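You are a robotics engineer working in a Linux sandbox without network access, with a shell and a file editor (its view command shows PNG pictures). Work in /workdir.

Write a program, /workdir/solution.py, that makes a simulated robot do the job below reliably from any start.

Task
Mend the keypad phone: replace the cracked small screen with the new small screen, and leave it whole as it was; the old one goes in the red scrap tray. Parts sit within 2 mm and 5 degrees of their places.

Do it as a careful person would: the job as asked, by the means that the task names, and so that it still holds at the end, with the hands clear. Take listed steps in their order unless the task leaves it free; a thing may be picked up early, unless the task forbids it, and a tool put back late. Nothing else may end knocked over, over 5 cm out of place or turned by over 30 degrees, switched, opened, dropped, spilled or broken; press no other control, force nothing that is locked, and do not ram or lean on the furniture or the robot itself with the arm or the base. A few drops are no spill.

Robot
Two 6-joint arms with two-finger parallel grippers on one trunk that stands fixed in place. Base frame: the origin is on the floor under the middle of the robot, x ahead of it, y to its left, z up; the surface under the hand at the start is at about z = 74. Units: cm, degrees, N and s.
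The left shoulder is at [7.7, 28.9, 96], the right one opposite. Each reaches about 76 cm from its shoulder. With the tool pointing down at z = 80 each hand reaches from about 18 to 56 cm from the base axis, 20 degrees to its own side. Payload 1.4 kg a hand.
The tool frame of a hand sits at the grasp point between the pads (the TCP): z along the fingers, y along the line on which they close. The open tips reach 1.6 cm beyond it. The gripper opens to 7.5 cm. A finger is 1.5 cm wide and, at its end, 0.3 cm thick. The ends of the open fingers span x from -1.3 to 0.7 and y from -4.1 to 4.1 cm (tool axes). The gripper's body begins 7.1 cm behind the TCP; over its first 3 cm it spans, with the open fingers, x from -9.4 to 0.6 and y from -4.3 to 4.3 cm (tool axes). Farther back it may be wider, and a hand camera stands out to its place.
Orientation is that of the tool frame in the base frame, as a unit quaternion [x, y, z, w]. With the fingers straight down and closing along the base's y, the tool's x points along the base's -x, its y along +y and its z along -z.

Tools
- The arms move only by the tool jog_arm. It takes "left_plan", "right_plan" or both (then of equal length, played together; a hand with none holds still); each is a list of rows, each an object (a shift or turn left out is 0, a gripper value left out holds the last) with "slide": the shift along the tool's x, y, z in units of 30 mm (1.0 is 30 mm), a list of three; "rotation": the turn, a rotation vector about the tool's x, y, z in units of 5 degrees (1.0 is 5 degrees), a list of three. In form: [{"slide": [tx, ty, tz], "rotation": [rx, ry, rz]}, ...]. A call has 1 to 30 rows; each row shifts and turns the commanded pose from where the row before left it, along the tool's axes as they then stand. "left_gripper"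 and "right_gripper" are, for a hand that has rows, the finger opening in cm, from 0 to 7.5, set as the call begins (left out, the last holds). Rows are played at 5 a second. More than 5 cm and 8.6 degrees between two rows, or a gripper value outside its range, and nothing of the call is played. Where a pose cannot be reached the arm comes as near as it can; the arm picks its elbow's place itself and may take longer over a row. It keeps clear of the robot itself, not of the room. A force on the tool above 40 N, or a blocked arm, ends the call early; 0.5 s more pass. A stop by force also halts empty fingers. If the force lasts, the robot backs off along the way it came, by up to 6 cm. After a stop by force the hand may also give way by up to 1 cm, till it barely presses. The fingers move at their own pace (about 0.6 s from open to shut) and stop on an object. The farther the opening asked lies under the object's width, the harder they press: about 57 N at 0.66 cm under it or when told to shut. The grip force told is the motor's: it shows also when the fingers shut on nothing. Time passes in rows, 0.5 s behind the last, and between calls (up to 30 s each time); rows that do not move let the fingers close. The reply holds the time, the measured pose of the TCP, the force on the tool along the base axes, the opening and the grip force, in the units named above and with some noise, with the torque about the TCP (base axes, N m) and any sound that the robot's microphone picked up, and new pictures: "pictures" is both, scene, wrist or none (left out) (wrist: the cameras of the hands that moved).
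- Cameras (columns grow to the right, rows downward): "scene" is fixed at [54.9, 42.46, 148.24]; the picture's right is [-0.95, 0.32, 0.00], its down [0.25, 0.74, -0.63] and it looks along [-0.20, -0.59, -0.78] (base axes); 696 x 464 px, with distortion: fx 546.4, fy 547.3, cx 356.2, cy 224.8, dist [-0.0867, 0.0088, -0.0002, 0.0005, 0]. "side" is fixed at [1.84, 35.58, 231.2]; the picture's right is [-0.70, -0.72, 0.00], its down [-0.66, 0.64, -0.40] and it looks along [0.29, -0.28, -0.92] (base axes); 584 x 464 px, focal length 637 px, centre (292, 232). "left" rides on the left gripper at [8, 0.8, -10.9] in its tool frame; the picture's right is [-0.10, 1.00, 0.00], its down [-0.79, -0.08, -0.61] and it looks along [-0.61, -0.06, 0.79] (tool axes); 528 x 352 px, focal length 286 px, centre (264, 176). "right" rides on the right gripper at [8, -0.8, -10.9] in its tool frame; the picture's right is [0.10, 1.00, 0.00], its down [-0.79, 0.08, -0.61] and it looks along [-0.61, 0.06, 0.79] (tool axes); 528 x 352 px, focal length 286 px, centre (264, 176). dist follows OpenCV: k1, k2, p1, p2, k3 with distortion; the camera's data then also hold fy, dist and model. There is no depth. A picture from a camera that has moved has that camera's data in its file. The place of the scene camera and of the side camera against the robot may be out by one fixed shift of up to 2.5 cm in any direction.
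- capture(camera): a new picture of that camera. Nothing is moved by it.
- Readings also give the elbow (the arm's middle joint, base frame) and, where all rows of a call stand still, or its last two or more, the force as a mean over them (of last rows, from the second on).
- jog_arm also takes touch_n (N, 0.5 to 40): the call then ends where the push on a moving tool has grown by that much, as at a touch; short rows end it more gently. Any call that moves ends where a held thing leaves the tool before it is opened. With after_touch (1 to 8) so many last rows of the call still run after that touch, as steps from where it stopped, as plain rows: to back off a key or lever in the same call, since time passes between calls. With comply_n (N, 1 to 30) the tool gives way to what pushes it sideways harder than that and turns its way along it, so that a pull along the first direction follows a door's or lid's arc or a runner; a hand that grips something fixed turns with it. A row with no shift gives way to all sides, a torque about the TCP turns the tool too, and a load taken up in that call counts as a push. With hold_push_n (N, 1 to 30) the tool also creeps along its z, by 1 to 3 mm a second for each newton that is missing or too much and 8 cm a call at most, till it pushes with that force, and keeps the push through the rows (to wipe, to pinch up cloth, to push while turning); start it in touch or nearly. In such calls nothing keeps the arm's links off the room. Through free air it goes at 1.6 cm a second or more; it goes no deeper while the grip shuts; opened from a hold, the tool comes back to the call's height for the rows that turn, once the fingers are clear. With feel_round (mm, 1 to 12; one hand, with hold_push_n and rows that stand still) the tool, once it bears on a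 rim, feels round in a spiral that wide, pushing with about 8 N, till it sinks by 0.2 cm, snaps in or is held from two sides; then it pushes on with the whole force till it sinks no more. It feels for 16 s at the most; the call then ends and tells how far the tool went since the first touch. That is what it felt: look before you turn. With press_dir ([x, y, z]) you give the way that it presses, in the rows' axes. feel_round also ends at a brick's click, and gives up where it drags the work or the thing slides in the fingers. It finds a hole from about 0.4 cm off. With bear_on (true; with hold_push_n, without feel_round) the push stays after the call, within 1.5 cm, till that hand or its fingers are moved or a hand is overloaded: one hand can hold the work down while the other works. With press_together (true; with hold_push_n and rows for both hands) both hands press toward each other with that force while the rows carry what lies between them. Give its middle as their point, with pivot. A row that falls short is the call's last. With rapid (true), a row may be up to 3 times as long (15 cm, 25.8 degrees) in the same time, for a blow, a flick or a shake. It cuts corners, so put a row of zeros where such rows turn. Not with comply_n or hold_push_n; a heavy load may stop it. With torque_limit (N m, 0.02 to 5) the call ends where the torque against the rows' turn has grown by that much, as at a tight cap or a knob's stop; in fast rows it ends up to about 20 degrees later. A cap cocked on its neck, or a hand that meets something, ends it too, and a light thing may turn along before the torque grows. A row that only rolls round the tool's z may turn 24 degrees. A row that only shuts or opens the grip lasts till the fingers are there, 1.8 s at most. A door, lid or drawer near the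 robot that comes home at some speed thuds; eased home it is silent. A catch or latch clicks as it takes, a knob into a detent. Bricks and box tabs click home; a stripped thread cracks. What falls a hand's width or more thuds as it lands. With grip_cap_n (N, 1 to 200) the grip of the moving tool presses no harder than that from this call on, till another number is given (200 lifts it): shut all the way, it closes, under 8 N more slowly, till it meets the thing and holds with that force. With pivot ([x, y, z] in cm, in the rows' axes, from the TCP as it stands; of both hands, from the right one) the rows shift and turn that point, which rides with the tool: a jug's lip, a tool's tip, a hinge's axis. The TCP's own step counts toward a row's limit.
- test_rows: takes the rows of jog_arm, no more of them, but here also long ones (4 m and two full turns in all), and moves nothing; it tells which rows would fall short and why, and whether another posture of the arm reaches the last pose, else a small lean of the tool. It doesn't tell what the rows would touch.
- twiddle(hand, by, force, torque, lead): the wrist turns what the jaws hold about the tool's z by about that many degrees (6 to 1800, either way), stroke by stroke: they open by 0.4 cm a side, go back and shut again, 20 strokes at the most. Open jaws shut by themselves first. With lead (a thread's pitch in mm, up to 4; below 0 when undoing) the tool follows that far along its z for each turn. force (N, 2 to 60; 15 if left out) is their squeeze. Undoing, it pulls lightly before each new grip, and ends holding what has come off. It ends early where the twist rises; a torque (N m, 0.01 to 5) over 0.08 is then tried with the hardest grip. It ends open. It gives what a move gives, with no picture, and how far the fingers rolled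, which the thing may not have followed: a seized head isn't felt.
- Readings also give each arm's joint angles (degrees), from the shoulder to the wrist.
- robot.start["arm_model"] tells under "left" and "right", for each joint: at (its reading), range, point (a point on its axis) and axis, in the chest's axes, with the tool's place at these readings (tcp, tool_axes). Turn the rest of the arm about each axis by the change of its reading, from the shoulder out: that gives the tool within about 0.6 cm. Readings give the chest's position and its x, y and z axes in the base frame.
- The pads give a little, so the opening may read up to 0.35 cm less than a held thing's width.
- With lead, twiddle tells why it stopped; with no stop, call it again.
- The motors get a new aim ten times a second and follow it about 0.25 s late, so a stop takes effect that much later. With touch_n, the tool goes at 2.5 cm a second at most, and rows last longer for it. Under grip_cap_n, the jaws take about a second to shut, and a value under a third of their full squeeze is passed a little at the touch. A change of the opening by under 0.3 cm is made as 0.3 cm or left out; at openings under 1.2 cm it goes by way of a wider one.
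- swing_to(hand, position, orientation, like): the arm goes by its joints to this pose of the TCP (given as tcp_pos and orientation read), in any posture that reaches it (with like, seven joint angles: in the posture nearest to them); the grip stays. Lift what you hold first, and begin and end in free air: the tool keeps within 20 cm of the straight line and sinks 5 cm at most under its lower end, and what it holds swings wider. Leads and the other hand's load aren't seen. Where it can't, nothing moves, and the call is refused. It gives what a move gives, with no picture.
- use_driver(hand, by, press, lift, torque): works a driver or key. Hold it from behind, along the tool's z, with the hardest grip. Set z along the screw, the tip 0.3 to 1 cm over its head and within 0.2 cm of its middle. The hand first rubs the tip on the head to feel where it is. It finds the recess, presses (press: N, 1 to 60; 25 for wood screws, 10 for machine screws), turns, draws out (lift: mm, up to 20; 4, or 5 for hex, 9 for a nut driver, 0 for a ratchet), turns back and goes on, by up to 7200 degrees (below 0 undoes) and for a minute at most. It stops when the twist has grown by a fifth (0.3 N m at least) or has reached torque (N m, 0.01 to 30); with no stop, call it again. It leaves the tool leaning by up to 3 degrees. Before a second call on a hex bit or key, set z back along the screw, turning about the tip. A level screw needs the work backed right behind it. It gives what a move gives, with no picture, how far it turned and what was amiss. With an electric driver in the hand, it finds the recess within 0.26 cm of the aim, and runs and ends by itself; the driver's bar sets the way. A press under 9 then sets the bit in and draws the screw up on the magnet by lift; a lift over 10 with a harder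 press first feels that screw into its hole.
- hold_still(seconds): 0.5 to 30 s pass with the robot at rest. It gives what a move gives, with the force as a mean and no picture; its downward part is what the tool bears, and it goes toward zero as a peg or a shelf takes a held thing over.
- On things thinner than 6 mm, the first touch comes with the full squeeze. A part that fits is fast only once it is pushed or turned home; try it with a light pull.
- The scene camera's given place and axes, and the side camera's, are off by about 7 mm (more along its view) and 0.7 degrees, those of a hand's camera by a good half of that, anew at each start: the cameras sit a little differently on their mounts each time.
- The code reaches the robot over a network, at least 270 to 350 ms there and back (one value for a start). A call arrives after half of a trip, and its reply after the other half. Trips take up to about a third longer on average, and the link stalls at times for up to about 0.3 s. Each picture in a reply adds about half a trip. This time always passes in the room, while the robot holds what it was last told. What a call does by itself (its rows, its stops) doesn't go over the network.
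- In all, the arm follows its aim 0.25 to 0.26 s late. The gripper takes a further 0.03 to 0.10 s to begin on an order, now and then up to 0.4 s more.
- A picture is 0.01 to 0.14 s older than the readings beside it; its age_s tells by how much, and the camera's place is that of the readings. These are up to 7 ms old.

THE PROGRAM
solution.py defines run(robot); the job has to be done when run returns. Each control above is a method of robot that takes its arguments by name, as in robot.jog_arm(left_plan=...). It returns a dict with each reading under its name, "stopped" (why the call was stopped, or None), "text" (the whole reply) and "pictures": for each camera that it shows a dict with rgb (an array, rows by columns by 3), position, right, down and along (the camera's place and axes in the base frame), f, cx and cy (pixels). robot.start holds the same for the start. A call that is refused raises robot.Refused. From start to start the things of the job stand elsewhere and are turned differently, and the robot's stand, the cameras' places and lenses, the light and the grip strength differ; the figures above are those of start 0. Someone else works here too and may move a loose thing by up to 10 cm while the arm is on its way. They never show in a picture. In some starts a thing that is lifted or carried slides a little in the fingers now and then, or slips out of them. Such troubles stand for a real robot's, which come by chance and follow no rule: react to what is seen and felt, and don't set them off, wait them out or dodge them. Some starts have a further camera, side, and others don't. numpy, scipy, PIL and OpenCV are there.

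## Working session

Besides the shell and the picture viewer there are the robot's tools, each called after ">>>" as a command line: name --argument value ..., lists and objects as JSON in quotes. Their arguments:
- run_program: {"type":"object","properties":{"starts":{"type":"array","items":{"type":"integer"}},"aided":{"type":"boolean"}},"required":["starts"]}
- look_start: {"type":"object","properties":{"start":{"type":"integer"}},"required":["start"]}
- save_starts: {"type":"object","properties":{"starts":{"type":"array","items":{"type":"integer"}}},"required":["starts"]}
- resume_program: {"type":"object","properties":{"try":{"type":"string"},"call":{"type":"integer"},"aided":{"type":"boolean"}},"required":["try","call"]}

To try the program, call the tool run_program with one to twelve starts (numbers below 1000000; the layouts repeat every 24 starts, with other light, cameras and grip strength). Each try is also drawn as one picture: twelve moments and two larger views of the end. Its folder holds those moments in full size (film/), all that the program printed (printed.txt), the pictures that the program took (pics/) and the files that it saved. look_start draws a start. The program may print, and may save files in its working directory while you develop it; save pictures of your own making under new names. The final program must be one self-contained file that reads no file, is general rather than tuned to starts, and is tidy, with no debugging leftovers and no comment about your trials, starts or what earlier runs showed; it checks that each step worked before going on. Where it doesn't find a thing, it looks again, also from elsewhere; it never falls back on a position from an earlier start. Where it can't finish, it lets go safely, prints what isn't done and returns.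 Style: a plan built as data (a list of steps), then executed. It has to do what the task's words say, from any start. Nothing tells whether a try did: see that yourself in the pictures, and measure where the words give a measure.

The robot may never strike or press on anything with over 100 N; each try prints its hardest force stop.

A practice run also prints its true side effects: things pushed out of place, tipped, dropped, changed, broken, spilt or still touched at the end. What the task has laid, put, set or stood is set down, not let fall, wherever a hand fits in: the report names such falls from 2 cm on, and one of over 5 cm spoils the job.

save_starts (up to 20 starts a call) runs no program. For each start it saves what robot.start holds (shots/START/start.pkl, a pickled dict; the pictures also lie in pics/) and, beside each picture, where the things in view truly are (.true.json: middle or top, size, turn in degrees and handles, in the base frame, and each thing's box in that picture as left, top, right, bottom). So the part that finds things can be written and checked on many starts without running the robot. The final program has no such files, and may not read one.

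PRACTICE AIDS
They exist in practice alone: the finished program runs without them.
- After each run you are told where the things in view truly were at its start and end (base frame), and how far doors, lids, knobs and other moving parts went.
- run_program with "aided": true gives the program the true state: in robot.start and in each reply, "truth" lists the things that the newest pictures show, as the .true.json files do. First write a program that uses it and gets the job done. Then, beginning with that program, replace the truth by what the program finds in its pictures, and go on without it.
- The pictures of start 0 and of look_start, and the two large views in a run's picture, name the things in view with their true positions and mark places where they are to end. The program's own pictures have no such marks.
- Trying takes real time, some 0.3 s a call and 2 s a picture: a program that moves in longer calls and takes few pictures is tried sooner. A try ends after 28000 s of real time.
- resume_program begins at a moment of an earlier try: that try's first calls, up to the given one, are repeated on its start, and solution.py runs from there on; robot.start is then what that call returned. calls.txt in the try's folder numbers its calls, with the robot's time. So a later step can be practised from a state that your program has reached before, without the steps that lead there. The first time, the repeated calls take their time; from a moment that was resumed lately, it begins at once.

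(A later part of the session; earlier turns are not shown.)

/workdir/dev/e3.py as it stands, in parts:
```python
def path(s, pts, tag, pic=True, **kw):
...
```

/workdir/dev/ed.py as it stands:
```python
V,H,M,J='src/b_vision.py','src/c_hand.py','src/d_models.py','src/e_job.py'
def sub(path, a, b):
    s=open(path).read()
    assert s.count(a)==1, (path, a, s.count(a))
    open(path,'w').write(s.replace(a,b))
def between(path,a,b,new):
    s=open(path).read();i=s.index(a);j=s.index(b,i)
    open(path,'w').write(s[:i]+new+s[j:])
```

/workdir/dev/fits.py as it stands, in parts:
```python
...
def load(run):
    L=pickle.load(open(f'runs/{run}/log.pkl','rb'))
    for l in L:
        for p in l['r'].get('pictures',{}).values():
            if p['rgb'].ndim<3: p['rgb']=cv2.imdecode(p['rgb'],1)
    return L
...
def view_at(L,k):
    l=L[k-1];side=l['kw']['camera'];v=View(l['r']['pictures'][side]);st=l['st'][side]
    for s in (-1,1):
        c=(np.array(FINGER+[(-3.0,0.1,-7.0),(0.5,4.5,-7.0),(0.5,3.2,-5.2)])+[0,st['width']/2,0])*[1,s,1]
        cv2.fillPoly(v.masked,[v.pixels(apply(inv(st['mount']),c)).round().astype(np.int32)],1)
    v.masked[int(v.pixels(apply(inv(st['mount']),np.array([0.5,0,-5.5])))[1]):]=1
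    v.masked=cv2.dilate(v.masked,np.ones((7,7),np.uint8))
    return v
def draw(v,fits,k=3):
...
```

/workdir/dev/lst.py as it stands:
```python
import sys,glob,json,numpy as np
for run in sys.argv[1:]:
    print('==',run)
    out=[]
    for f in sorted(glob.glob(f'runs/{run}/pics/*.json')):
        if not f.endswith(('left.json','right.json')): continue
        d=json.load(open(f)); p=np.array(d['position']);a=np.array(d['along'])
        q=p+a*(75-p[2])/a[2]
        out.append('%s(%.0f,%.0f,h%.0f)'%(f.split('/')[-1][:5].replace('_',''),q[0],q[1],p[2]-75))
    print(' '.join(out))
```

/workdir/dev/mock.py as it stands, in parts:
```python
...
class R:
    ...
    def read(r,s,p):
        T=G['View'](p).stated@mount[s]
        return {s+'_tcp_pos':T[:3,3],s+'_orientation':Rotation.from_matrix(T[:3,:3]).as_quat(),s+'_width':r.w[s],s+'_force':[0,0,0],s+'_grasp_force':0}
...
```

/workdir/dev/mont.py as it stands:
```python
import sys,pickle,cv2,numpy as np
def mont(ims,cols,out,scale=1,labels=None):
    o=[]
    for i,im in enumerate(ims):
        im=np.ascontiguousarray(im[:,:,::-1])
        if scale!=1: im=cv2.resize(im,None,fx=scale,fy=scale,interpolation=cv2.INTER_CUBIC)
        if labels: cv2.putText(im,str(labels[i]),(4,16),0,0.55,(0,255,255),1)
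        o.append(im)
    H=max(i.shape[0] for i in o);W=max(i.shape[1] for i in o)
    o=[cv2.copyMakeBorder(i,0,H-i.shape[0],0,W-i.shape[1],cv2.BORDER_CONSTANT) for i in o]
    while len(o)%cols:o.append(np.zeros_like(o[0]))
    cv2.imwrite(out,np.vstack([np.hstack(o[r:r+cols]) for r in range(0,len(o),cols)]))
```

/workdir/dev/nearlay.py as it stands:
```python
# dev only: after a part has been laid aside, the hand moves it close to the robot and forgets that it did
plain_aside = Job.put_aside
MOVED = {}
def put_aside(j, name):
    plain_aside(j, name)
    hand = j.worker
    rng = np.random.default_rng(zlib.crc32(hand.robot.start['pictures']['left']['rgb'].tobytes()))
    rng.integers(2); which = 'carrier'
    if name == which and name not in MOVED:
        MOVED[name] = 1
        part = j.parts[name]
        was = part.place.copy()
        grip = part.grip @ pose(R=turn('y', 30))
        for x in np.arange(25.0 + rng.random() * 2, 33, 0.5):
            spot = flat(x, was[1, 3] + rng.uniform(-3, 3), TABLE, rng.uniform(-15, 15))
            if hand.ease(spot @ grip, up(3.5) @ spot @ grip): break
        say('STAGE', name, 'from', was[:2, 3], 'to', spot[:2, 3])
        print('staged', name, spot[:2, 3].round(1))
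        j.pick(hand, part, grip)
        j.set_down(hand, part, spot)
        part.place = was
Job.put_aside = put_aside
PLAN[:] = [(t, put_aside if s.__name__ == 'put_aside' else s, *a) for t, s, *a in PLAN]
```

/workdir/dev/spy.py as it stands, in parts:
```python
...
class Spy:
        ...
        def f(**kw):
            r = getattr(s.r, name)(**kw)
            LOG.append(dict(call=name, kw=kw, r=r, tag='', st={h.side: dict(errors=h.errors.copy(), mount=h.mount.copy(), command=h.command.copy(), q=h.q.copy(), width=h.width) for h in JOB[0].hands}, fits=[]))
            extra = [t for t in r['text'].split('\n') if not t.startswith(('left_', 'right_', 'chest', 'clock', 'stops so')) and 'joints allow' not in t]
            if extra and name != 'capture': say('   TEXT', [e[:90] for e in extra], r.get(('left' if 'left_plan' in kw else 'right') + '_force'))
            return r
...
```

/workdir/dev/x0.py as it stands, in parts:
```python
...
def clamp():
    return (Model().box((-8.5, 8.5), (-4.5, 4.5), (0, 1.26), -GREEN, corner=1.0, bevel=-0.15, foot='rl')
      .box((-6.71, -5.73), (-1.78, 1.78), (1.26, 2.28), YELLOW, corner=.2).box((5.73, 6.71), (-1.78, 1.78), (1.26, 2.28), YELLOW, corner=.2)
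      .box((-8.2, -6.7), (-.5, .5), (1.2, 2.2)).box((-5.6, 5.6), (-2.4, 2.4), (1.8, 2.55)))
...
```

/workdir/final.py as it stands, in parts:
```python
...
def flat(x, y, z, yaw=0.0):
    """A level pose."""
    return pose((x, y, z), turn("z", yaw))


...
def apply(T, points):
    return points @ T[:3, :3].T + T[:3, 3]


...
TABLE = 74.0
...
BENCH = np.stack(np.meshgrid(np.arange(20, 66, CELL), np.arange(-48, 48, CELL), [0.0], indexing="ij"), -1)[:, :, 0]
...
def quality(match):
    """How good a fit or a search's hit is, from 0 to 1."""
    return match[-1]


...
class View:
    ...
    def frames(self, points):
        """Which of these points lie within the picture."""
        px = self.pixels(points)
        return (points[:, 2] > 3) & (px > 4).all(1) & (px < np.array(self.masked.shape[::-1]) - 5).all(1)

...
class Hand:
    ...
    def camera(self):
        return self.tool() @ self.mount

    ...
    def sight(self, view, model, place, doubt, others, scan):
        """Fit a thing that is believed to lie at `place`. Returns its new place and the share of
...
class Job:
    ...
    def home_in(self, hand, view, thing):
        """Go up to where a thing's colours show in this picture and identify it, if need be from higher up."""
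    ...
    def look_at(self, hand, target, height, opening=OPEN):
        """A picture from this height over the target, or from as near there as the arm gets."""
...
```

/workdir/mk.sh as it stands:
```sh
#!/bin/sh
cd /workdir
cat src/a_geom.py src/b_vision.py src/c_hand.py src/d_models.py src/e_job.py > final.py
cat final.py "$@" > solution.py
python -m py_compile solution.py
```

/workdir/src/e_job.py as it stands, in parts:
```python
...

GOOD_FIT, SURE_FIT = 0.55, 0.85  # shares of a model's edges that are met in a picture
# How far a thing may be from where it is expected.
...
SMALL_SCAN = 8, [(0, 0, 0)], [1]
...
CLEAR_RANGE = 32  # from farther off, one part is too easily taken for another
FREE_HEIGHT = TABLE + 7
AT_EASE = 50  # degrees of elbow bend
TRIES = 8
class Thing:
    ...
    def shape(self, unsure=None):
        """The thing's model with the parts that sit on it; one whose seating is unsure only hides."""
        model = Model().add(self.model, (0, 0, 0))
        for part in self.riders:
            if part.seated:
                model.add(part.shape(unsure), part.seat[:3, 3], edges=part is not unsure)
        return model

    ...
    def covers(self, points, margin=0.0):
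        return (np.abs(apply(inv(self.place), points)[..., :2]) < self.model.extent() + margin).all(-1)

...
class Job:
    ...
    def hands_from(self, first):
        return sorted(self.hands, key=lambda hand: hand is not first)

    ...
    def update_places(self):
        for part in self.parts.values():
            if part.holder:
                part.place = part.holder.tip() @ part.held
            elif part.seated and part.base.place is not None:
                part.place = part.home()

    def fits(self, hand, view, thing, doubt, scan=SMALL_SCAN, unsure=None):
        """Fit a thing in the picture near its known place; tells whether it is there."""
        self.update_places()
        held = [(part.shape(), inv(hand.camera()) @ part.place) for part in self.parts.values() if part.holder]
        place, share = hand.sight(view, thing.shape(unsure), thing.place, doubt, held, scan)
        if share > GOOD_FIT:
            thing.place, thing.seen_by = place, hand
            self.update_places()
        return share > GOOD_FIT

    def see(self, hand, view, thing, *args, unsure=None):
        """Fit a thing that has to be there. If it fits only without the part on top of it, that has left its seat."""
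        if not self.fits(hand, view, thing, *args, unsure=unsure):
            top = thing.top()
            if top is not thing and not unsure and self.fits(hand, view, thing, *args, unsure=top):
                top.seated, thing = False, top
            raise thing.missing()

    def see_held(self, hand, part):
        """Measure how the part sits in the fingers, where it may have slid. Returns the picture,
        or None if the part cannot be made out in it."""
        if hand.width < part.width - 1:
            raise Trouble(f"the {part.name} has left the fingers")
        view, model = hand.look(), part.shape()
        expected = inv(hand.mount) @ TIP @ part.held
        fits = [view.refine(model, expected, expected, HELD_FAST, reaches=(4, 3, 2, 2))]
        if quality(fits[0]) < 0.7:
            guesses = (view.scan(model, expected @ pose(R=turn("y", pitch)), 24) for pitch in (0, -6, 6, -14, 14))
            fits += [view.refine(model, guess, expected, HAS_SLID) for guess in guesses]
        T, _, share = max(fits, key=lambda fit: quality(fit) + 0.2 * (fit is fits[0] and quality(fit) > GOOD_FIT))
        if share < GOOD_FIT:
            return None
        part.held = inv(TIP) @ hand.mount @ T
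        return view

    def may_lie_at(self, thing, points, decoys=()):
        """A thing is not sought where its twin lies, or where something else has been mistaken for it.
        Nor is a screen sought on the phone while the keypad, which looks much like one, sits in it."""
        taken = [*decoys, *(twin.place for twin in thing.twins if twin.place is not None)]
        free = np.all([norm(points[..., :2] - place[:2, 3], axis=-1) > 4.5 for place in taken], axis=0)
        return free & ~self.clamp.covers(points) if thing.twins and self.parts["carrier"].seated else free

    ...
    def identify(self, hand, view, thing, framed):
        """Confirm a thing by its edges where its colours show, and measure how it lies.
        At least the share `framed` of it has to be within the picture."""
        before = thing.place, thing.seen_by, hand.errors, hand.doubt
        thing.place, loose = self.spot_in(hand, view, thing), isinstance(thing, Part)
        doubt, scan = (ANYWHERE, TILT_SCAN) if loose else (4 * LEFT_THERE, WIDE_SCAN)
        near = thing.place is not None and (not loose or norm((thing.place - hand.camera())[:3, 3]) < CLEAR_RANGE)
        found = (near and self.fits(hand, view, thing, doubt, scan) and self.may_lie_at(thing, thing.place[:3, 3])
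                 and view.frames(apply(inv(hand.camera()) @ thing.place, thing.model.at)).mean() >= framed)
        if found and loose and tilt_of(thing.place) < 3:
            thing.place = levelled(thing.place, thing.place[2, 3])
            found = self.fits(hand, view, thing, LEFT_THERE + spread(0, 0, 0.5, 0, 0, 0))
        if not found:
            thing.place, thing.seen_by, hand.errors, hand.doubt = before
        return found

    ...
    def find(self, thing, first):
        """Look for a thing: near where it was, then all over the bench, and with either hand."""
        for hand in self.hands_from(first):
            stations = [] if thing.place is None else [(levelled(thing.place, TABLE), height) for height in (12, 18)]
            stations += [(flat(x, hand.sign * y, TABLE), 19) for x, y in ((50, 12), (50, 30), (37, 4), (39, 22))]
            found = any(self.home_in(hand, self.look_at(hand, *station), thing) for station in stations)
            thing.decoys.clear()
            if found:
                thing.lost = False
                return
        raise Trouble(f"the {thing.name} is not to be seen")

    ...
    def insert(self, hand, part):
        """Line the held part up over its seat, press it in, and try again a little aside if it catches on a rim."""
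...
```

View /workdir/pics/a.png

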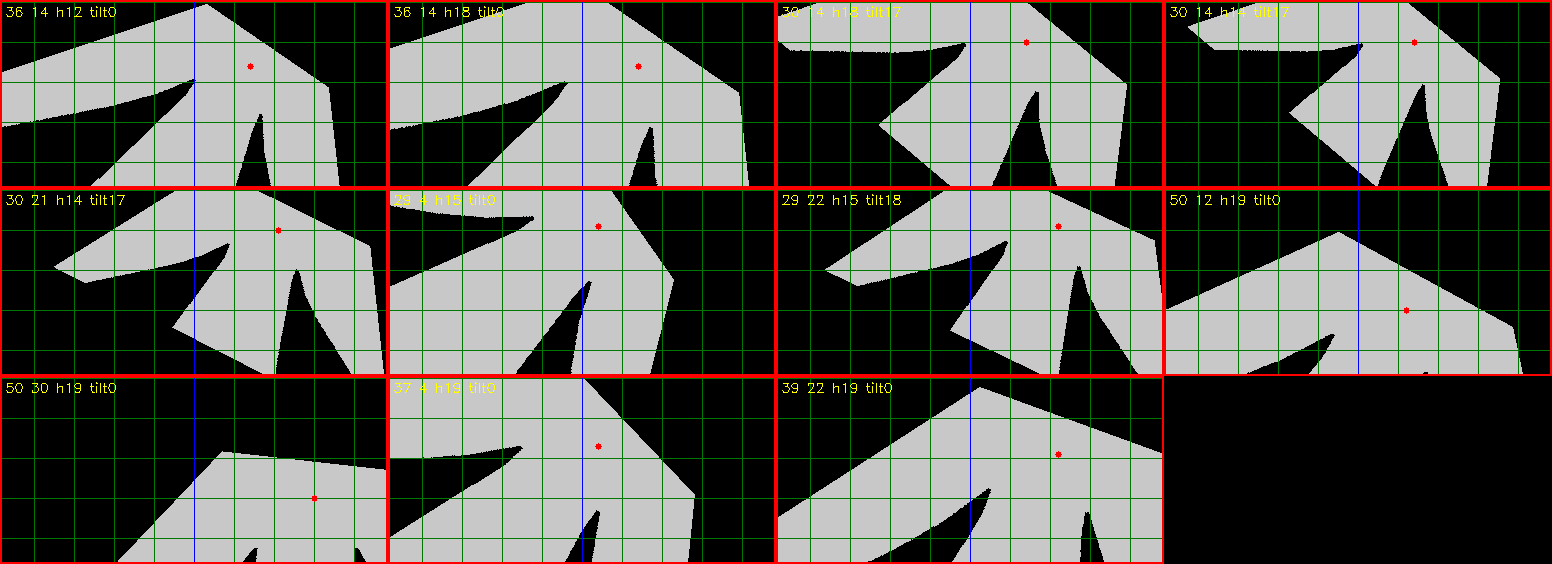

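```bash
cd /workdir && python - <<'E'
exec(open('dev/ed.py').read())
sub(J,'''GOOD_FIT, SURE_FIT = 0.55, 0.85  #''','''GOOD_FIT, CLEAR_FIT, SURE_FIT = 0.55, 0.7, 0.85  #''')
sub(J,'''if quality(fits[0]) < 0.7:''','''if quality(fits[0]) < CLEAR_FIT:''')
between(J,'''    def fits(self, hand, view, thing''','''    def see(self''','''    def fits(self, hand, view, thing, doubt, scan=SMALL_SCAN, unsure=None):
        """Fit a thing in the picture near its known place; returns the share of its edges met, 0 if it is not there."""
        self.update_places()
        held = [(part.shape(), inv(hand.camera()) @ part.place) for part in self.parts.values() if part.holder]
        place, share = hand.sight(view, thing.shape(unsure), thing.place, doubt, held, scan)
        if share <= GOOD_FIT:
            return 0
        thing.place, thing.seen_by = place, hand
        self.update_places()
        return share

''')
between(J,'''        found = (near and self.fits(''','''        if found and loose and tilt_of''','''        least = CLEAR_FIT if near and loose and self.clamp.covers(thing.place[:3, 3], 2) else GOOD_FIT  # amid clutter
        found = (near and self.fits(hand, view, thing, doubt, scan) > least
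                 and self.may_lie_at(thing, thing.place[:3, 3])
                 and view.frames(apply(inv(hand.camera()) @ thing.place, thing.model.at)).mean() >= framed)
''')
between(J,'''        for hand in self.hands_from(first):
            stations =''','''            found = any(''','''        last = [] if thing.place is None else [thing.place[:2, 3] - (nearer, 0) for nearer in (0, 6)]
        for hand in self.hands_from(first):
            places = last + [(x, hand.sign * y) for x, y in LOOKOUTS]
            stations = [(flat(*place, TABLE), 12 if last and place is last[0] else 19) for place in places]
''')
sub(J,'''FREE_HEIGHT = TABLE + 7
''','''LOOKOUTS = (50, 12), (50, 30), (37, 4), (39, 22), (29, 22)  # with these in view, a hand has seen its half of the bench
FREE_HEIGHT = TABLE + 7
''')
E
grep -n "def identify" -A52 src/e_job.py
```

```text
163:    def identify(self, hand, view, thing, framed):
164-        """Confirm a thing by its edges where its colours show, and measure how it lies.
165-        At least the share `framed` of it has to be within the picture."""
166-        before = thing.place, thing.seen_by, hand.errors, hand.doubt
167-        thing.place, loose = self.spot_in(hand, view, thing), isinstance(thing, Part)
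168-        doubt, scan = (ANYWHERE, TILT_SCAN) if loose else (4 * LEFT_THERE, WIDE_SCAN)
169-        near = thing.place is not None and (not loose or norm((thing.place - hand.camera())[:3, 3]) < CLEAR_RANGE)
170-        least = CLEAR_FIT if near and loose and self.clamp.covers(thing.place[:3, 3], 2) else GOOD_FIT  # amid clutter
171-        found = (near and self.fits(hand, view, thing, doubt, scan) > least
172-                 and self.may_lie_at(thing, thing.place[:3, 3])
173-                 and view.frames(apply(inv(hand.camera()) @ thing.place, thing.model.at)).mean() >= framed)
174-        if found and loose and tilt_of(thing.place) < 3:
175-            thing.place = levelled(thing.place, thing.place[2, 3])
176-            found = self.fits(hand, view, thing, LEFT_THERE + spread(0, 0, 0.5, 0, 0, 0))
177-        if not found:
178-            thing.place, thing.seen_by, hand.errors, hand.doubt = before
179-        return found
180-
181-    def home_in(self, hand, view, thing):
182-        """Go up to where a thing's colours show in this picture and identify it, if need be from higher up."""
183-        for higher, framed in (0, 0.8), (4, 0.8), (6, 0.65):
184-            rough = view and self.spot_in(hand, view, thing)
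185-            if rough is None:
186-                return False
187-            view = self.look_at(hand, rough, 3 + 1.1 * thing.model.extent()[0] + higher)
188-            if view and self.identify(hand, view, thing, framed):
189-                return True
190-        thing.decoys.append(rough)
191-        return False
192-
193-    def find(self, thing, first):
194-        """Look for a thing: near where it was, then all over the bench, and with either hand."""
195-        last = [] if thing.place is None else [thing.place[:2, 3] - (nearer, 0) for nearer in (0, 6)]
196-        for hand in self.hands_from(first):
197-            places = last + [(x, hand.sign * y) for x, y in LOOKOUTS]
198-            stations = [(flat(*place, TABLE), 12 if last and place is last[0] else 19) for place in places]
199-            found = any(self.home_in(hand, self.look_at(hand, *station), thing) for station in stations)
200-            thing.decoys.clear()
201-            if found:
202-                thing.lost = False
203-                return
204-        raise Trouble(f"the {thing.name} is not to be seen")
205-
206-    def locate(self, hand, thing):
207-        """Each arm's readings err in their own way, so a hand has to have seen for itself what it works on."""
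208-        if thing.seen_by is not hand:
209-            self.find(thing, hand)
210-
211-    def look_at(self, hand, target, height, opening=OPEN):
212-        """A picture from this height over the target, or from as near there as the arm gets."""
213-        viewpoint = hand.viewpoint(target, max(height, FREE_HEIGHT - target[2, 3]))
214-        if viewpoint is None:
215-            return None
```

```bash
cd /workdir && python - <<'E'
exec(open('dev/ed.py').read())
between(J,'''        last = [] if thing.place is None''','''            thing.decoys.clear()''','''        nearby = []
        if thing.place is not None:
            x, y = thing.place[:2, 3]
            nearby = [(x, y, 12), (x - 6, y, 18)]
        for hand in self.hands_from(first):
            stations = nearby + [(x, hand.sign * y, 19) for x, y in LOOKOUTS]
            views = (self.look_at(hand, flat(x, y, TABLE), height) for x, y, height in stations)
            found = any(self.home_in(hand, view, thing) for view in views)
''')
E
sed -i "s/rng.integers(2); which = 'carrier'/which = ('cover', 'carrier', 'carrier')[rng.integers(2) + 1 - (hand.side == 'left') * 0]/" dev/nearlay.py; grep -n which dev/nearlay.py; ./mk.sh dev/spy.py dev/nearlay.py; awk 'length>120' final.py; grep -n "def _see" -A3 dev/spy.py
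```

```text
8:    which = ('cover', 'carrier', 'carrier')[rng.integers(2) + 1 - (hand.side == 'left') * 0]
9:    if name == which and name not in MOVED:
42:def _see(j, ok, h, v, t, *a, **k):
43-    txt = 'tip %s' % to_vector(inv(t.place @ t.grip) @ h.tip()) if isinstance(t, Part) else ''
44-    if isinstance(t, Part) and (t.seated or a[0] is NEAR_SEAT): txt += ' seat %s' % to_vector(inv(t.home()) @ t.place)
45-    elif t is not j.clamp or a[0] is not JUST_SEEN: txt += ' at %s' % to_vector(t.place)
```

>>> run_program --starts '[22,17,21,18,3,7]' --aided true

```text
start 22: the program ran to its end; ended at 395 s after 257 calls; force stops 0; side effects: none; picture: runs/048_start22/film.png
truly, at the start (base frame, cm): new small screen middle [50.6, 20.0, 75.3], turned -123.0 degrees; steel carrier middle [51.0, -6.0, 76.9], turned -90.0 degrees; keypad middle [48.4, -6.0, 77.4], turned -90.0 degrees; keypad phone body middle [51.0, -6.0, 76.3], turned -90.0 degrees; blue phone cover middle [51.0, -6.0, 77.0], turned -90.0 degrees; cracked small screen middle [53.6, -6.0, 76.8], turned -90.0 degrees; red scrap tray top [52.0, -25.3, 74.4], turned -91.0 degrees; red scrap tray middle [52.0, -25.3, 74.5], turned -91.0 degrees; phone clamp middle [51.0, -6.0, 75.2], turned -90.0 degrees; blue parts tray middle [50.6, 20.0, 74.5], turned -123.0 degrees
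truly, at the end (base frame, cm): new small screen middle [53.6, -6.0, 76.8], turned -90.0 degrees; steel carrier middle [51.0, -6.0, 76.9], turned -90.0 degrees; keypad middle [48.4, -6.0, 77.4], turned -90.0 degrees; keypad phone body middle [51.0, -6.0, 76.3], turned -90.0 degrees; blue phone cover middle [51.0, -6.0, 77.0], turned -90.0 degrees; cracked small screen middle [52.1, -25.3, 74.6], turned -84.0 degrees; red scrap tray top [52.0, -25.3, 74.4], turned -91.0 degrees; red scrap tray middle [52.0, -25.3, 74.5], turned -91.0 degrees; blue parts tray middle [50.6, 20.0, 74.5], turned -123.0 degrees; phone clamp middle [51.0, -6.0, 75.2], turned -90.0 degrees
staged carrier [25.9 -7.5]
put the carrier back: the carrier is not where it was
The phone is mended.

start 17: the program ran to its end; ended at 313 s after 201 calls; force stops 0; side effects: none; picture: runs/048_start17/film.png
truly, at the start (base frame, cm): new small screen middle [46.9, 26.3, 75.3], turned -124.0 degrees; steel carrier middle [51.0, 9.0, 76.9], turned -90.0 degrees; keypad middle [48.4, 9.0, 77.4], turned -90.0 degrees; keypad phone body middle [51.0, 9.0, 76.3], turned -90.0 degrees; blue phone cover middle [51.0, 9.0, 77.0], turned -90.0 degrees; cracked small screen middle [53.6, 9.0, 76.8], turned -90.0 degrees; red scrap tray top [46.9, -6.9, 74.4], turned -67.0 degrees; blue parts tray middle [46.9, 26.3, 74.5], turned -124.0 degrees; red scrap tray middle [46.9, -6.9, 74.5], turned -67.0 degrees; phone clamp middle [51.0, 9.0, 75.2], turned -90.0 degrees
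truly, at the end (base frame, cm): new small screen middle [53.6, 9.0, 76.8], turned -90.0 degrees; steel carrier middle [25.5, 5.6, 74.4], turned -100.0 degrees; keypad middle [22.9, 6.1, 74.9], turned -100.0 degrees; keypad phone body middle [51.0, 9.0, 76.3], turned -90.0 degrees; blue phone cover middle [35.8, 14.4, 74.5], turned -92.0 degrees; cracked small screen middle [47.0, -6.9, 74.6], turned -134.0 degrees; red scrap tray top [47.0, -7.0, 74.4], turned -67.0 degrees; blue parts tray middle [46.9, 26.3, 74.5], turned -124.0 degrees; red scrap tray middle [47.0, -7.0, 74.5], turned -67.0 degrees; phone clamp middle [51.0, 9.0, 75.2], turned -90.0 degrees
staged carrier [25.9  5.1]
put the cracked screen in the scrap tray: the scrap tray is not where it was
put the carrier back: the carrier is not where it was
put the carrier back: there is no free place for the carrier
put the carrier back: there is no free place for the carrier
put the carrier back: there is no free place for the carrier
put the carrier back: there is no free place for the carrier
put the carrier back: there is no free place for the carrier
put the carrier back: there is no free place for the carrier
put the carrier back: there is no free place for the carrier
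Not done: put the carrier back; put the keypad back if it has come off the carrier; put the cover back; press the cover home; see that the cracked screen is still in the scrap tray

start 21: the program ran to its end; ended at 438 s after 280 calls; force stops 0; side effects: none; picture: runs/048_start21/film.png
truly, at the start (base frame, cm): new small screen middle [47.5, 23.8, 75.3], turned -72.0 degrees; steel carrier middle [51.0, 4.0, 76.9], turned -90.0 degrees; keypad middle [48.4, 4.0, 77.4], turned -90.0 degrees; keypad phone body middle [51.0, 4.0, 76.3], turned -90.0 degrees; blue phone cover middle [51.0, 4.0, 77.0], turned -90.0 degrees; cracked small screen middle [53.6, 4.0, 76.8], turned -90.0 degrees; red scrap tray top [51.9, -21.3, 74.4], turned -76.0 degrees; blue parts tray middle [47.5, 23.8, 74.5], turned -72.0 degrees; red scrap tray middle [51.9, -21.3, 74.5], turned -76.0 degrees; phone clamp middle [51.0, 4.0, 75.2], turned -90.0 degrees
truly, at the end (base frame, cm): new small screen middle [53.6, 4.0, 76.8], turned -90.0 degrees; steel carrier middle [51.0, 4.0, 76.9], turned -90.0 degrees; keypad middle [48.4, 4.0, 77.4], turned -90.0 degrees; keypad phone body middle [51.0, 4.0, 76.3], turned -90.0 degrees; blue phone cover middle [51.0, 4.0, 77.0], turned -90.0 degrees; cracked small screen middle [51.9, -21.6, 74.6], turned -79.0 degrees; red scrap tray top [51.9, -21.4, 74.4], turned -76.0 degrees; blue parts tray middle [47.5, 23.8, 74.5], turned -72.0 degrees; red scrap tray middle [51.9, -21.4, 74.5], turned -76.0 degrees; phone clamp middle [51.0, 4.0, 75.2], turned -90.0 degrees
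staged carrier [25.   8.3]
put the carrier back: the carrier is not where it was
The phone is mended.

start 18: the program ran to its end; ended at 403 s after 261 calls; force stops 0; side effects: none; picture: runs/048_start18/film.png
truly, at the start (base frame, cm): new small screen middle [47.8, 19.2, 75.3], turned -91.0 degrees; steel carrier middle [51.0, -6.0, 76.9], turned -90.0 degrees; keypad middle [48.4, -6.0, 77.4], turned -90.0 degrees; keypad phone body middle [51.0, -6.0, 76.3], turned -90.0 degrees; blue phone cover middle [51.0, -6.0, 77.0], turned -90.0 degrees; cracked small screen middle [53.6, -6.0, 76.8], turned -90.0 degrees; red scrap tray top [46.3, -24.1, 74.4], turned -92.0 degrees; blue parts tray middle [47.8, 19.2, 74.5], turned -91.0 degrees; red scrap tray middle [46.3, -24.1, 74.5], turned -92.0 degrees; phone clamp middle [51.0, -6.0, 75.2], turned -90.0 degrees
truly, at the end (base frame, cm): new small screen middle [53.6, -6.0, 76.8], turned -90.0 degrees; steel carrier middle [51.0, -6.0, 76.9], turned -90.0 degrees; keypad middle [48.4, -6.0, 77.4], turned -90.0 degrees; keypad phone body middle [51.0, -6.0, 76.3], turned -90.0 degrees; blue phone cover middle [51.0, -6.0, 77.0], turned -90.0 degrees; cracked small screen middle [46.4, -24.2, 74.6], turned -82.0 degrees; red scrap tray top [46.3, -24.1, 74.4], turned -92.0 degrees; red scrap tray middle [46.3, -24.1, 74.5], turned -92.0 degrees; blue parts tray middle [47.8, 19.2, 74.5], turned -91.0 degrees; phone clamp middle [51.0, -6.0, 75.2], turned -90.0 degrees
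staged carrier [25.6 -8. ]
put the carrier back: the carrier is not where it was
The phone is mended.

start 3: the program ran to its end; ended at 403 s after 271 calls; force stops 0; side effects: none; picture: runs/048_start3/film.png
truly, at the start (base frame, cm): new small screen middle [50.0, 12.0, 75.3], turned -100.0 degrees; steel carrier middle [51.0, -6.0, 76.9], turned -90.0 degrees; keypad middle [48.4, -6.0, 77.4], turned -90.0 degrees; keypad phone body middle [51.0, -6.0, 76.3], turned -90.0 degrees; blue phone cover middle [51.0, -6.0, 77.0], turned -90.0 degrees; cracked small screen middle [53.6, -6.0, 76.8], turned -90.0 degrees; red scrap tray top [55.5, -26.9, 74.4], turned -91.0 degrees; red scrap tray middle [55.5, -26.9, 74.5], turned -91.0 degrees; phone clamp middle [51.0, -6.0, 75.2], turned -90.0 degrees; blue parts tray middle [50.0, 12.0, 74.5], turned -100.0 degrees
truly, at the end (base frame, cm): new small screen middle [53.6, -6.0, 76.8], turned -90.0 degrees; steel carrier middle [51.0, -6.0, 76.9], turned -90.0 degrees; keypad middle [48.4, -6.0, 77.4], turned -90.0 degrees; keypad phone body middle [51.0, -6.0, 76.3], turned -90.0 degrees; blue phone cover middle [51.0, -6.0, 77.0], turned -90.0 degrees; cracked small screen middle [55.6, -27.1, 74.6], turned -86.0 degrees; red scrap tray top [55.5, -26.9, 74.4], turned -91.0 degrees; blue parts tray middle [50.0, 12.0, 74.5], turned -100.0 degrees; red scrap tray middle [55.5, -26.9, 74.5], turned -91.0 degrees; phone clamp middle [51.0, -6.0, 75.2], turned -90.0 degrees
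staged carrier [25.4 -5.5]
put the carrier back: the carrier is not where it was
The phone is mended.

start 7: the program ran to its end; ended at 604 s after 379 calls; force stops 0; side effects: none; picture: runs/048_start7/film.png
truly, at the start (base frame, cm): new small screen middle [55.1, 19.1, 75.3], turned -103.0 degrees; steel carrier middle [51.0, 4.0, 76.9], turned -90.0 degrees; keypad middle [48.4, 4.0, 77.4], turned -90.0 degrees; keypad phone body middle [51.0, 4.0, 76.3], turned -90.0 degrees; blue phone cover middle [51.0, 4.0, 77.0], turned -90.0 degrees; cracked small screen middle [53.6, 4.0, 76.8], turned -90.0 degrees; red scrap tray top [50.2, -18.0, 74.4], turned -62.0 degrees; red scrap tray middle [50.2, -18.0, 74.5], turned -62.0 degrees; blue parts tray middle [55.1, 19.1, 74.5], turned -103.0 degrees; phone clamp middle [51.0, 4.0, 75.2], turned -90.0 degrees; keypad phone leaflet middle [74.9, 9.1, 87.3], turned -90.0 degrees
truly, at the end (base frame, cm): new small screen middle [53.6, 4.0, 76.8], turned -90.0 degrees; steel carrier middle [51.0, 4.0, 76.9], turned -90.0 degrees; keypad middle [48.4, 4.0, 77.4], turned -90.0 degrees; keypad phone body middle [51.0, 4.0, 76.3], turned -90.0 degrees; blue phone cover middle [51.0, 4.0, 77.0], turned -90.0 degrees; cracked small screen middle [50.2, -18.1, 74.6], turned -76.0 degrees; red scrap tray top [50.2, -18.1, 74.4], turned -62.0 degrees; red scrap tray middle [50.2, -18.1, 74.5], turned -62.0 degrees; blue parts tray middle [55.1, 19.1, 74.5], turned -103.0 degrees; phone clamp middle [51.0, 4.0, 75.2], turned -90.0 degrees
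staged carrier [26.9  4.8]
put the carrier back: the carrier is not where it was
put the carrier back: the left hand was stopped: stopped in row 4 (left hand): the held thing left the tool; the commanded pose is now the measured one
The phone is mended.
```

```bash
cd /workdir && grep -B12 -A16 "tray is not where" runs/048_start17/trace.txt | cut -c1-190; echo ....; awk '/carrier is not where/{f=1} f{print; n++} n>20{exit}' runs/048_start17/trace.txt | cut -c1-190; python dev/lst.py 048_start17 | tail -c 500
```

```text
#87 identify scrap tray True need 0.8
#87 == pick left cracked screen 
#89 see phone 0.97  at [51.7   8.39 73.99  0.01 -0.02  2.64] tip/cracked screen [-0.19 -0.53  3.58] 
#91 see phone 0.98  tip/cracked screen [-0.07 -0.1   1.38] 
#93 see phone 0.91  tip/cracked screen [-0.06 -0.06  0.08] 
#94 grip 3.08 35.0
#96 held cracked screen 1.00  [-0.05  0.01  0.04  0.14  0.14  0.22] w 3.08 true [53.7, 9.0, 77.4] 0.0 0
#98 held cracked screen 0.84  [-0.04  0.01  0.04  0.15  0.2   0.2 ] w 3.08 true [47.4, -6.6, 77.6] -45.0 1
#98 see scrap tray 0.47  at [47.75 -7.57 73.99 -0.02  0.01 25.19] true [46.9, -6.9, 74.5] 23.0 0
#98 spot left scrap tray [ 46.25  -9.25  74.   -48.  ]
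#98 see scrap tray 0.12  at [ 46.25  -9.25  74.     0.     0.   -48.  ] true [46.9, -6.9, 74.5] 23.0 0
#98 identify scrap tray False need 0.4
#98 !!TROUBLE the scrap tray is not where it was
#99 free [36.25  0.5 ]
#99 == set_down left cracked screen 
#101 held cracked screen 1.00  [-0.03  0.01  0.02  0.14  0.1   0.19] w 3.08 true [35.5, 1.0, 75.5] -3.0 1
#102    TEXT ['stopped in row 9 (left hand): the force on the tool changed by as much as was asked; the c'] [-0.8, -0.2, 1.6]
#103 held cracked screen 1.00  [-0.02  0.01  0.02  0.13  0.1   0.19] w 3.08 true [35.6, 0.9, 74.3] -3.0 1
#108 see cracked screen 0.99 tip [-0.11  0.15  3.38  0.22  0.67 -0.03] at [35.99  0.6  74.01 -0.   -0.   -0.38] true [35.5, 1.0, 74.3] -3.0 0
#108 == find scrap tray left
#110 spot left scrap tray [48. -7. 74. 30.]
#112 spot left scrap tray [ 47.5   -7.25  74.   -66.  ]
#112 see scrap tray 0.89  at [ 46.85  -5.94  74.03   0.     0.01 -64.37] true [46.9, -6.9, 74.5] 23.0 0
#112   framed 0.78
#112 identify scrap tray False need 0.8
#112 spot left scrap tray [ 47.5   -7.25  74.   -66.  ]
#114 spot left scrap tray [47.5  -7.25 74.   24.  ]
#114 see scrap tray 1.00  at [47.76 -7.49 73.99 -0.01  0.02 25.02] true [46.9, -6.9, 74.5] 23.0 0
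#114   framed 1.00
....
#174 !!TROUBLE the carrier is not where it was
#174 == find carrier left
#176 spot left carrier [ 45.75   8.5   74.   -84.  ]
#178 spot left carrier [ 45.75   8.25  74.   -84.  ]
#178 see carrier 0.25 tip [-1.72 -3.21  8.71  0.19 -0.07 56.03] at [ 45.75   8.25  74.     0.     0.   -84.  ] true [25.5, 5.6, 74.4] -10.0 0
#178 identify carrier False need 0.8
#178 spot left carrier [ 45.75   8.25  74.   -84.  ]
#180 spot left carrier [ 45.75   8.25  74.   -84.  ]
#180 see carrier 0.22 tip [-3.49 -6.18 12.62  0.22 -0.05 55.92] at [ 45.75   8.25  74.     0.     0.   -84.  ] true [25.5, 5.6, 74.4] -10.0 0
#180 identify carrier False need 0.8
#180 spot left carrier [ 45.75   8.25  74.   -84.  ]
#182 spot left carrier [ 45.5    8.25  74.   -84.  ]
#182 see carrier 0.29 tip [-4.49 -7.54 14.52  0.14 -0.13 55.9 ] at [ 45.5    8.25  74.     0.     0.   -84.  ] true [25.5, 5.6, 74.4] -10.0 0
#182 identify carrier False need 0.65
#184 spot left carrier [26.5   4.75 74.   -6.  ]
#186 spot left carrier [26.25  4.75 74.   -6.  ]
#186 see carrier 0.84 tip [ -2.24   2.7    8.81   0.81   0.27 -41.37] at [26.34  4.6  74.   -0.73  0.38 -8.66] true [25.5, 5.6, 74.4] -10.0 0
#186   framed 1.00
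#186 see carrier 0.84 tip [ -2.23   2.79   8.82   0.32   0.28 -41.38] at [26.41  4.71 73.96 -0.    0.01 -8.86] true [25.5, 5.6, 74.4] -10.0 0
#186 identify carrier 0.8382352941176471 need 0.8
#188 !!TROUBLE there is no free place for the carrier
 162l(55,-16,h12) 164l(57,19,h12) 166l(53,22,h10) 168l(51,23,h9) 172l(52,22,h10) 174l(62,14,h11) 176l(63,8,h11) 178l(62,8,h11) 180l(62,8,h11) 183l(63,8,h11) 185l(63,8,h11) 187l(62,8,h11) 189l(63,8,h11) 191l(62,8,h10) 193l(62,8,h10) 195l(63,8,h11) 198l(62,8,h10) 203l(69,8,h14) 205l(45,6,h12) 208l(50,-6,h19) 210l(60,-1,h17) 212l(63,-3,h20) 214l(65,-4,h22) 217l(40,-6,h31) 219l(35,-9,h17) 221l(56,-2,h25) 223l(56,-2,h25) 225l(57,-3,h25) 228l(57,-3,h25) 230l(57,-3,h25) 232l(57,-3,h24) 234l(56,-2,h24)
```

```bash
cd /workdir && python - <<'E'
import sys
sys.path.insert(0,'dev')
from fits import *
L=load('048_start17')
a=draw(view_at(L,98),[f for f in L[97]['fits'] if f['made'][0][0]=='scrap tray'][:4][-1:],2)
b=draw(view_at(L,188),[],2)
print([(f['made'][0][0],round(f['share'],2)) for f in L[97]['fits']])
cv2.imwrite('pics/a.png',np.hstack([a,b])[...,::-1])
E
grep -n "^#.* free" runs/048_start17/trace.txt
```

```text
[('cracked screen', np.float64(0.84)), ('scrap tray', np.float64(0.25)), ('scrap tray', np.float64(0.5)), ('scrap tray', np.float64(0.17)), ('scrap tray', np.float64(0.47)), ('scrap tray', np.float64(0.08)), ('scrap tray', np.float64(0.1)), ('scrap tray', np.float64(0.0)), ('scrap tray', np.float64(0.12))]
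35:#25 free [36.25 14.  ]
49:#45 free [36.    6.75]
91:#99 free [36.25  0.5 ]
177:#188 !!TROUBLE there is no free place for the carrier
178:#190 !!TROUBLE there is no free place for the carrier
179:#192 !!TROUBLE there is no free place for the carrier
180:#194 !!TROUBLE there is no free place for the carrier
181:#196 !!TROUBLE there is no free place for the carrier
182:#198 !!TROUBLE there is no free place for the carrier
183:#200 !!TROUBLE there is no free place for the carrier
```

View /workdir/pics/a.png

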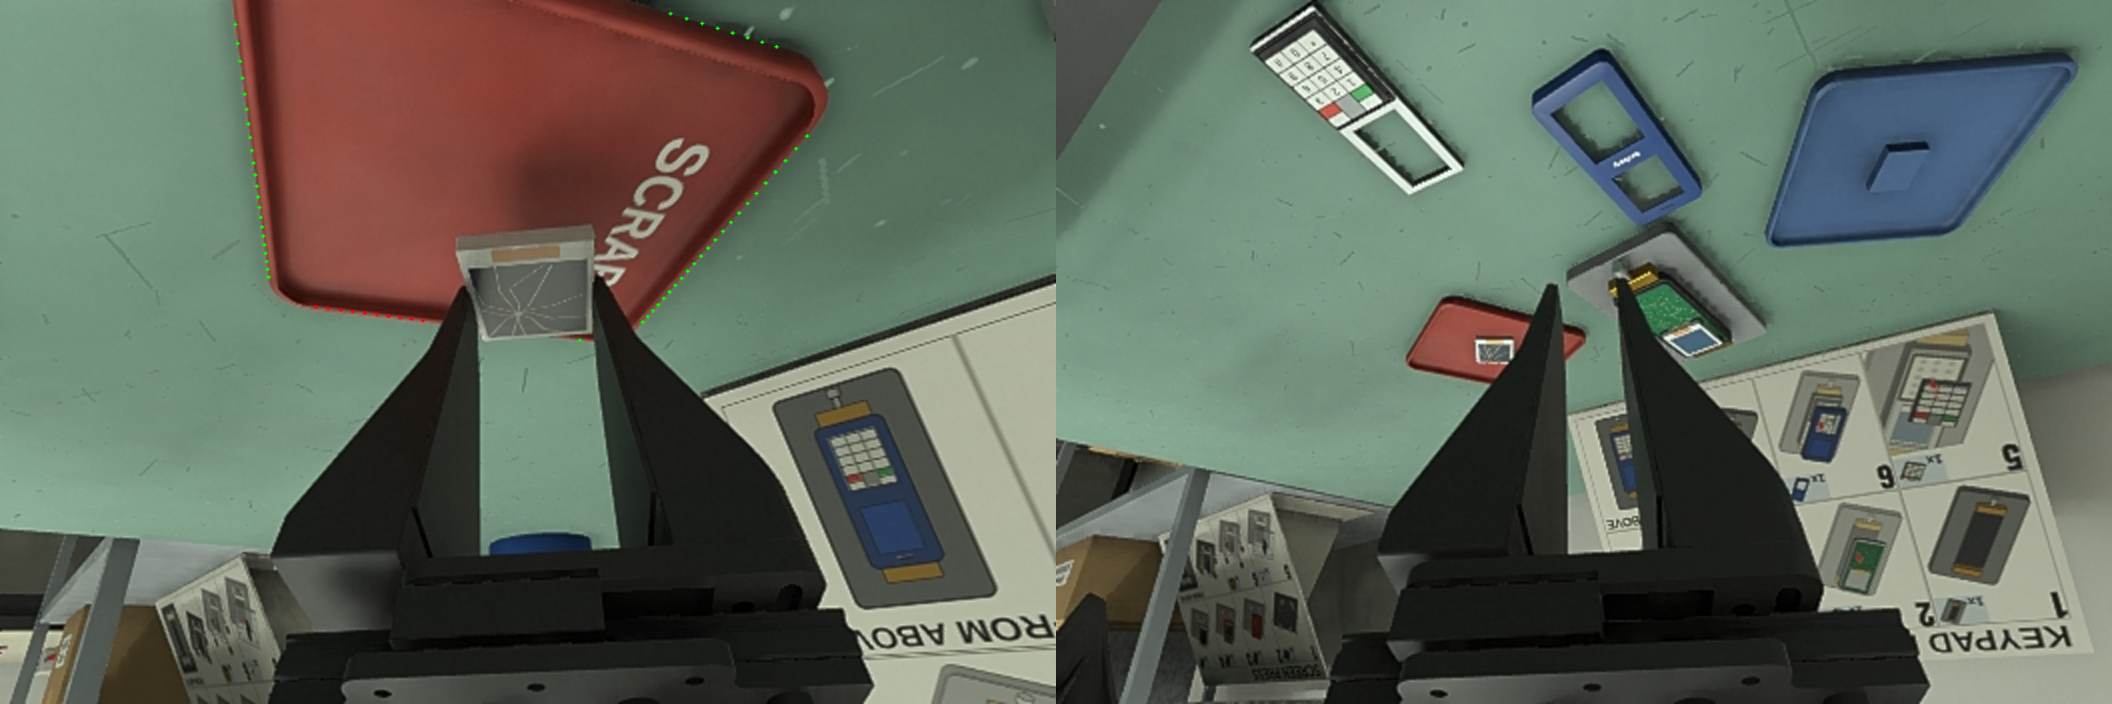

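```bash
cd /workdir && python - <<'E'
exec(open('dev/ed.py').read())
between(J,'''        bare = self.bare.copy()''','''        size = 2 *''','''        on_mat = not part.holder and part.place[2, 3] < TABLE + 0.4
        bare = self.bare | on_mat & part.covers(BENCH + (0, 0, TABLE), 1.5)
        for thing in self.things:
            if thing is not part and thing.place is not None:
                bare &= ~thing.covers(BENCH + (0, 0, TABLE), 0.5)
''')
E
grep -n "def map_bench" -A24 src/e_job.py; ./mk.sh dev/spy.py dev/nearlay.py; sed -n '/TROUBLE the left hand was stopped: stopped in row 4/,+40p' runs/048_start7/trace.txt | cut -c1-170 | grep -v "^#[0-9]* spot"
```

```text
224:    def map_bench(self, hand, near):
225-        """Note where the mat is bare around this point."""
226-        if view := self.look_at(hand, flat(*near, TABLE), 17, opening=1.5):
227-            like = view.from_above(hand.camera(), MAT, TABLE, np.nan)
228-            self.bare = np.where(np.isnan(like), self.bare, like > 0.25)
229-
230-    def free_spot(self, part, near, *ways):
231-        """The place on the bare mat, closest to `near`, at which each of these hands can take its grip on the part."""
232-        on_mat = not part.holder and part.place[2, 3] < TABLE + 0.4
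233-        bare = self.bare | on_mat & part.covers(BENCH + (0, 0, TABLE), 1.5)
234-        for thing in self.things:
235-            if thing is not part and thing.place is not None:
236-                bare &= ~thing.covers(BENCH + (0, 0, TABLE), 0.5)
237-        size = 2 * ((part.model.extent() + (1.0, 2.0)) / CELL).astype(int) + 1
238-        spots = BENCH[cv2.blur(np.float32(bare), tuple(size[::-1]), borderType=cv2.BORDER_CONSTANT) > 0.99][::7]
239-        for x, y, _ in spots[np.argsort(norm(spots[:, :2] - near, axis=1))][:300]:
240-            places = [flat(x + ahead, y, TABLE) for ahead in (-1, 1)]
241-            if all(hand.ease(*(places @ grip)) > AT_EASE + 10 for hand, grip in ways):
242-                return flat(x, y, TABLE)
243-        raise Trouble(f"there is no free place for the {part.name}")
244-
245-    # ---- handling
246-
247-    def take_turn(self, hand):
248-        """Move the other hand out of the way."""
#209 !!TROUBLE the left hand was stopped: stopped in row 4 (left hand): the held thing left the tool; the commanded pose is now the measured one
#210 == find keypad left
#214 see keypad 1.00 tip [ -2.26   0.78   6.83   0.72  -0.14 -19.27] at [37.45 21.21 74.88 -0.63  0.4  -0.86] true [36.4, 20.4, 74.9] 2.0 0
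#214   framed 1.00
#214 see keypad 1.00 tip [ -2.22   0.86   6.84   0.08   0.08 -19.52] at [37.49 21.22 74.91 -0.    0.   -0.64] true [36.4, 20.4, 74.9] 2.0 0
#214 identify keypad 1.0 need 0.8
#214 == put_aside keypad
#216 free [36.   7.5]
#216 == pick left keypad 
#218 see keypad 1.00 tip [-0.13  0.    3.63 -0.1  -0.28  0.02] at [37.62 21.2  74.91 -0.    0.   -0.71] true [36.4, 20.4, 74.9] 2.0 0
#220 see keypad 1.00 tip [-0.08 -0.03  1.26  0.22  0.22 -0.02] at [37.62 21.2  74.91 -0.   -0.   -0.72] true [36.4, 20.4, 74.9] 2.0 0
#222 see keypad 0.98 tip [ 0.04  0.06  0.1  -0.03 -0.    0.11] at [37.62 21.2  74.9  -0.   -0.   -0.71] true [36.4, 20.4, 74.9] 2.0 0
#224 see keypad 0.97 tip [ 0.05  0.05  0.04  0.02 -0.03  0.13] at [37.62 21.2  74.9  -0.   -0.   -0.71] true [36.4, 20.4, 74.9] 2.0 0
#225 grip 2.99 26.1
#227 held keypad 0.98  [-0.02 -0.    0.01 -0.06 -0.21 -0.02] w 2.99 true [36.4, 20.5, 76.3] 2.0 0
#227 == set_down left keypad 
#229 held keypad 0.98  [-0.01 -0.    0.   -0.06 -0.26 -0.04] w 2.99 true [35.5, 7.0, 75.4] 3.0 0
#230    TEXT ['stopped in row 8 (left hand): the force on the tool changed by as much as was asked; the c'] [0.9, 0.3, 1.4]
#231 held keypad 1.00  [-0.01 -0.   -0.   -0.07 -0.24 -0.05] w 2.99 true [35.5, 7.0, 74.3] 3.0 0
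#236 see keypad 1.00 tip [-0.06  0.03  3.33  0.49  0.74  0.25] at [35.81  7.71 74.1  -0.    0.   -0.36] true [35.5, 7.0, 74.3] 3.0 0
#236 == find carrier left
#240 see carrier 0.16 tip [ -0.94   0.49   8.74  -0.16  -0.01 -10.04] at [ 54.75   6.25  74.     0.     0.   -18.  ] true [39.0, 20.6, 74.4] 2.0 0
#240 identify carrier False need 0.8
#242 see carrier 0.27 tip [ -6.26   1.42  12.49  -0.03  -0.11 -10.11] at [ 54.5    6.25  74.     0.     0.   -18.  ] true [39.0, 20.6, 74.4] 2.0 0
#242 identify carrier False need 0.8
#244 identify carrier False need 0.65
#245    TEXT ['left hand out of reach, approached as far as the arm can: row 13 (row 13: the arm would me'] [4.4, -2.9, 7.2]
#246 !!TROUBLE the left hand was stopped: out of reach
#249 see carrier 0.26 tip [-7.19 -3.01 11.22  0.05  0.12 59.74] at [ 45.     3.75  74.     0.     0.   -90.  ] true [39.0, 20.6, 74.4] 2.0 0
#249 identify carrier False need 0.8
```

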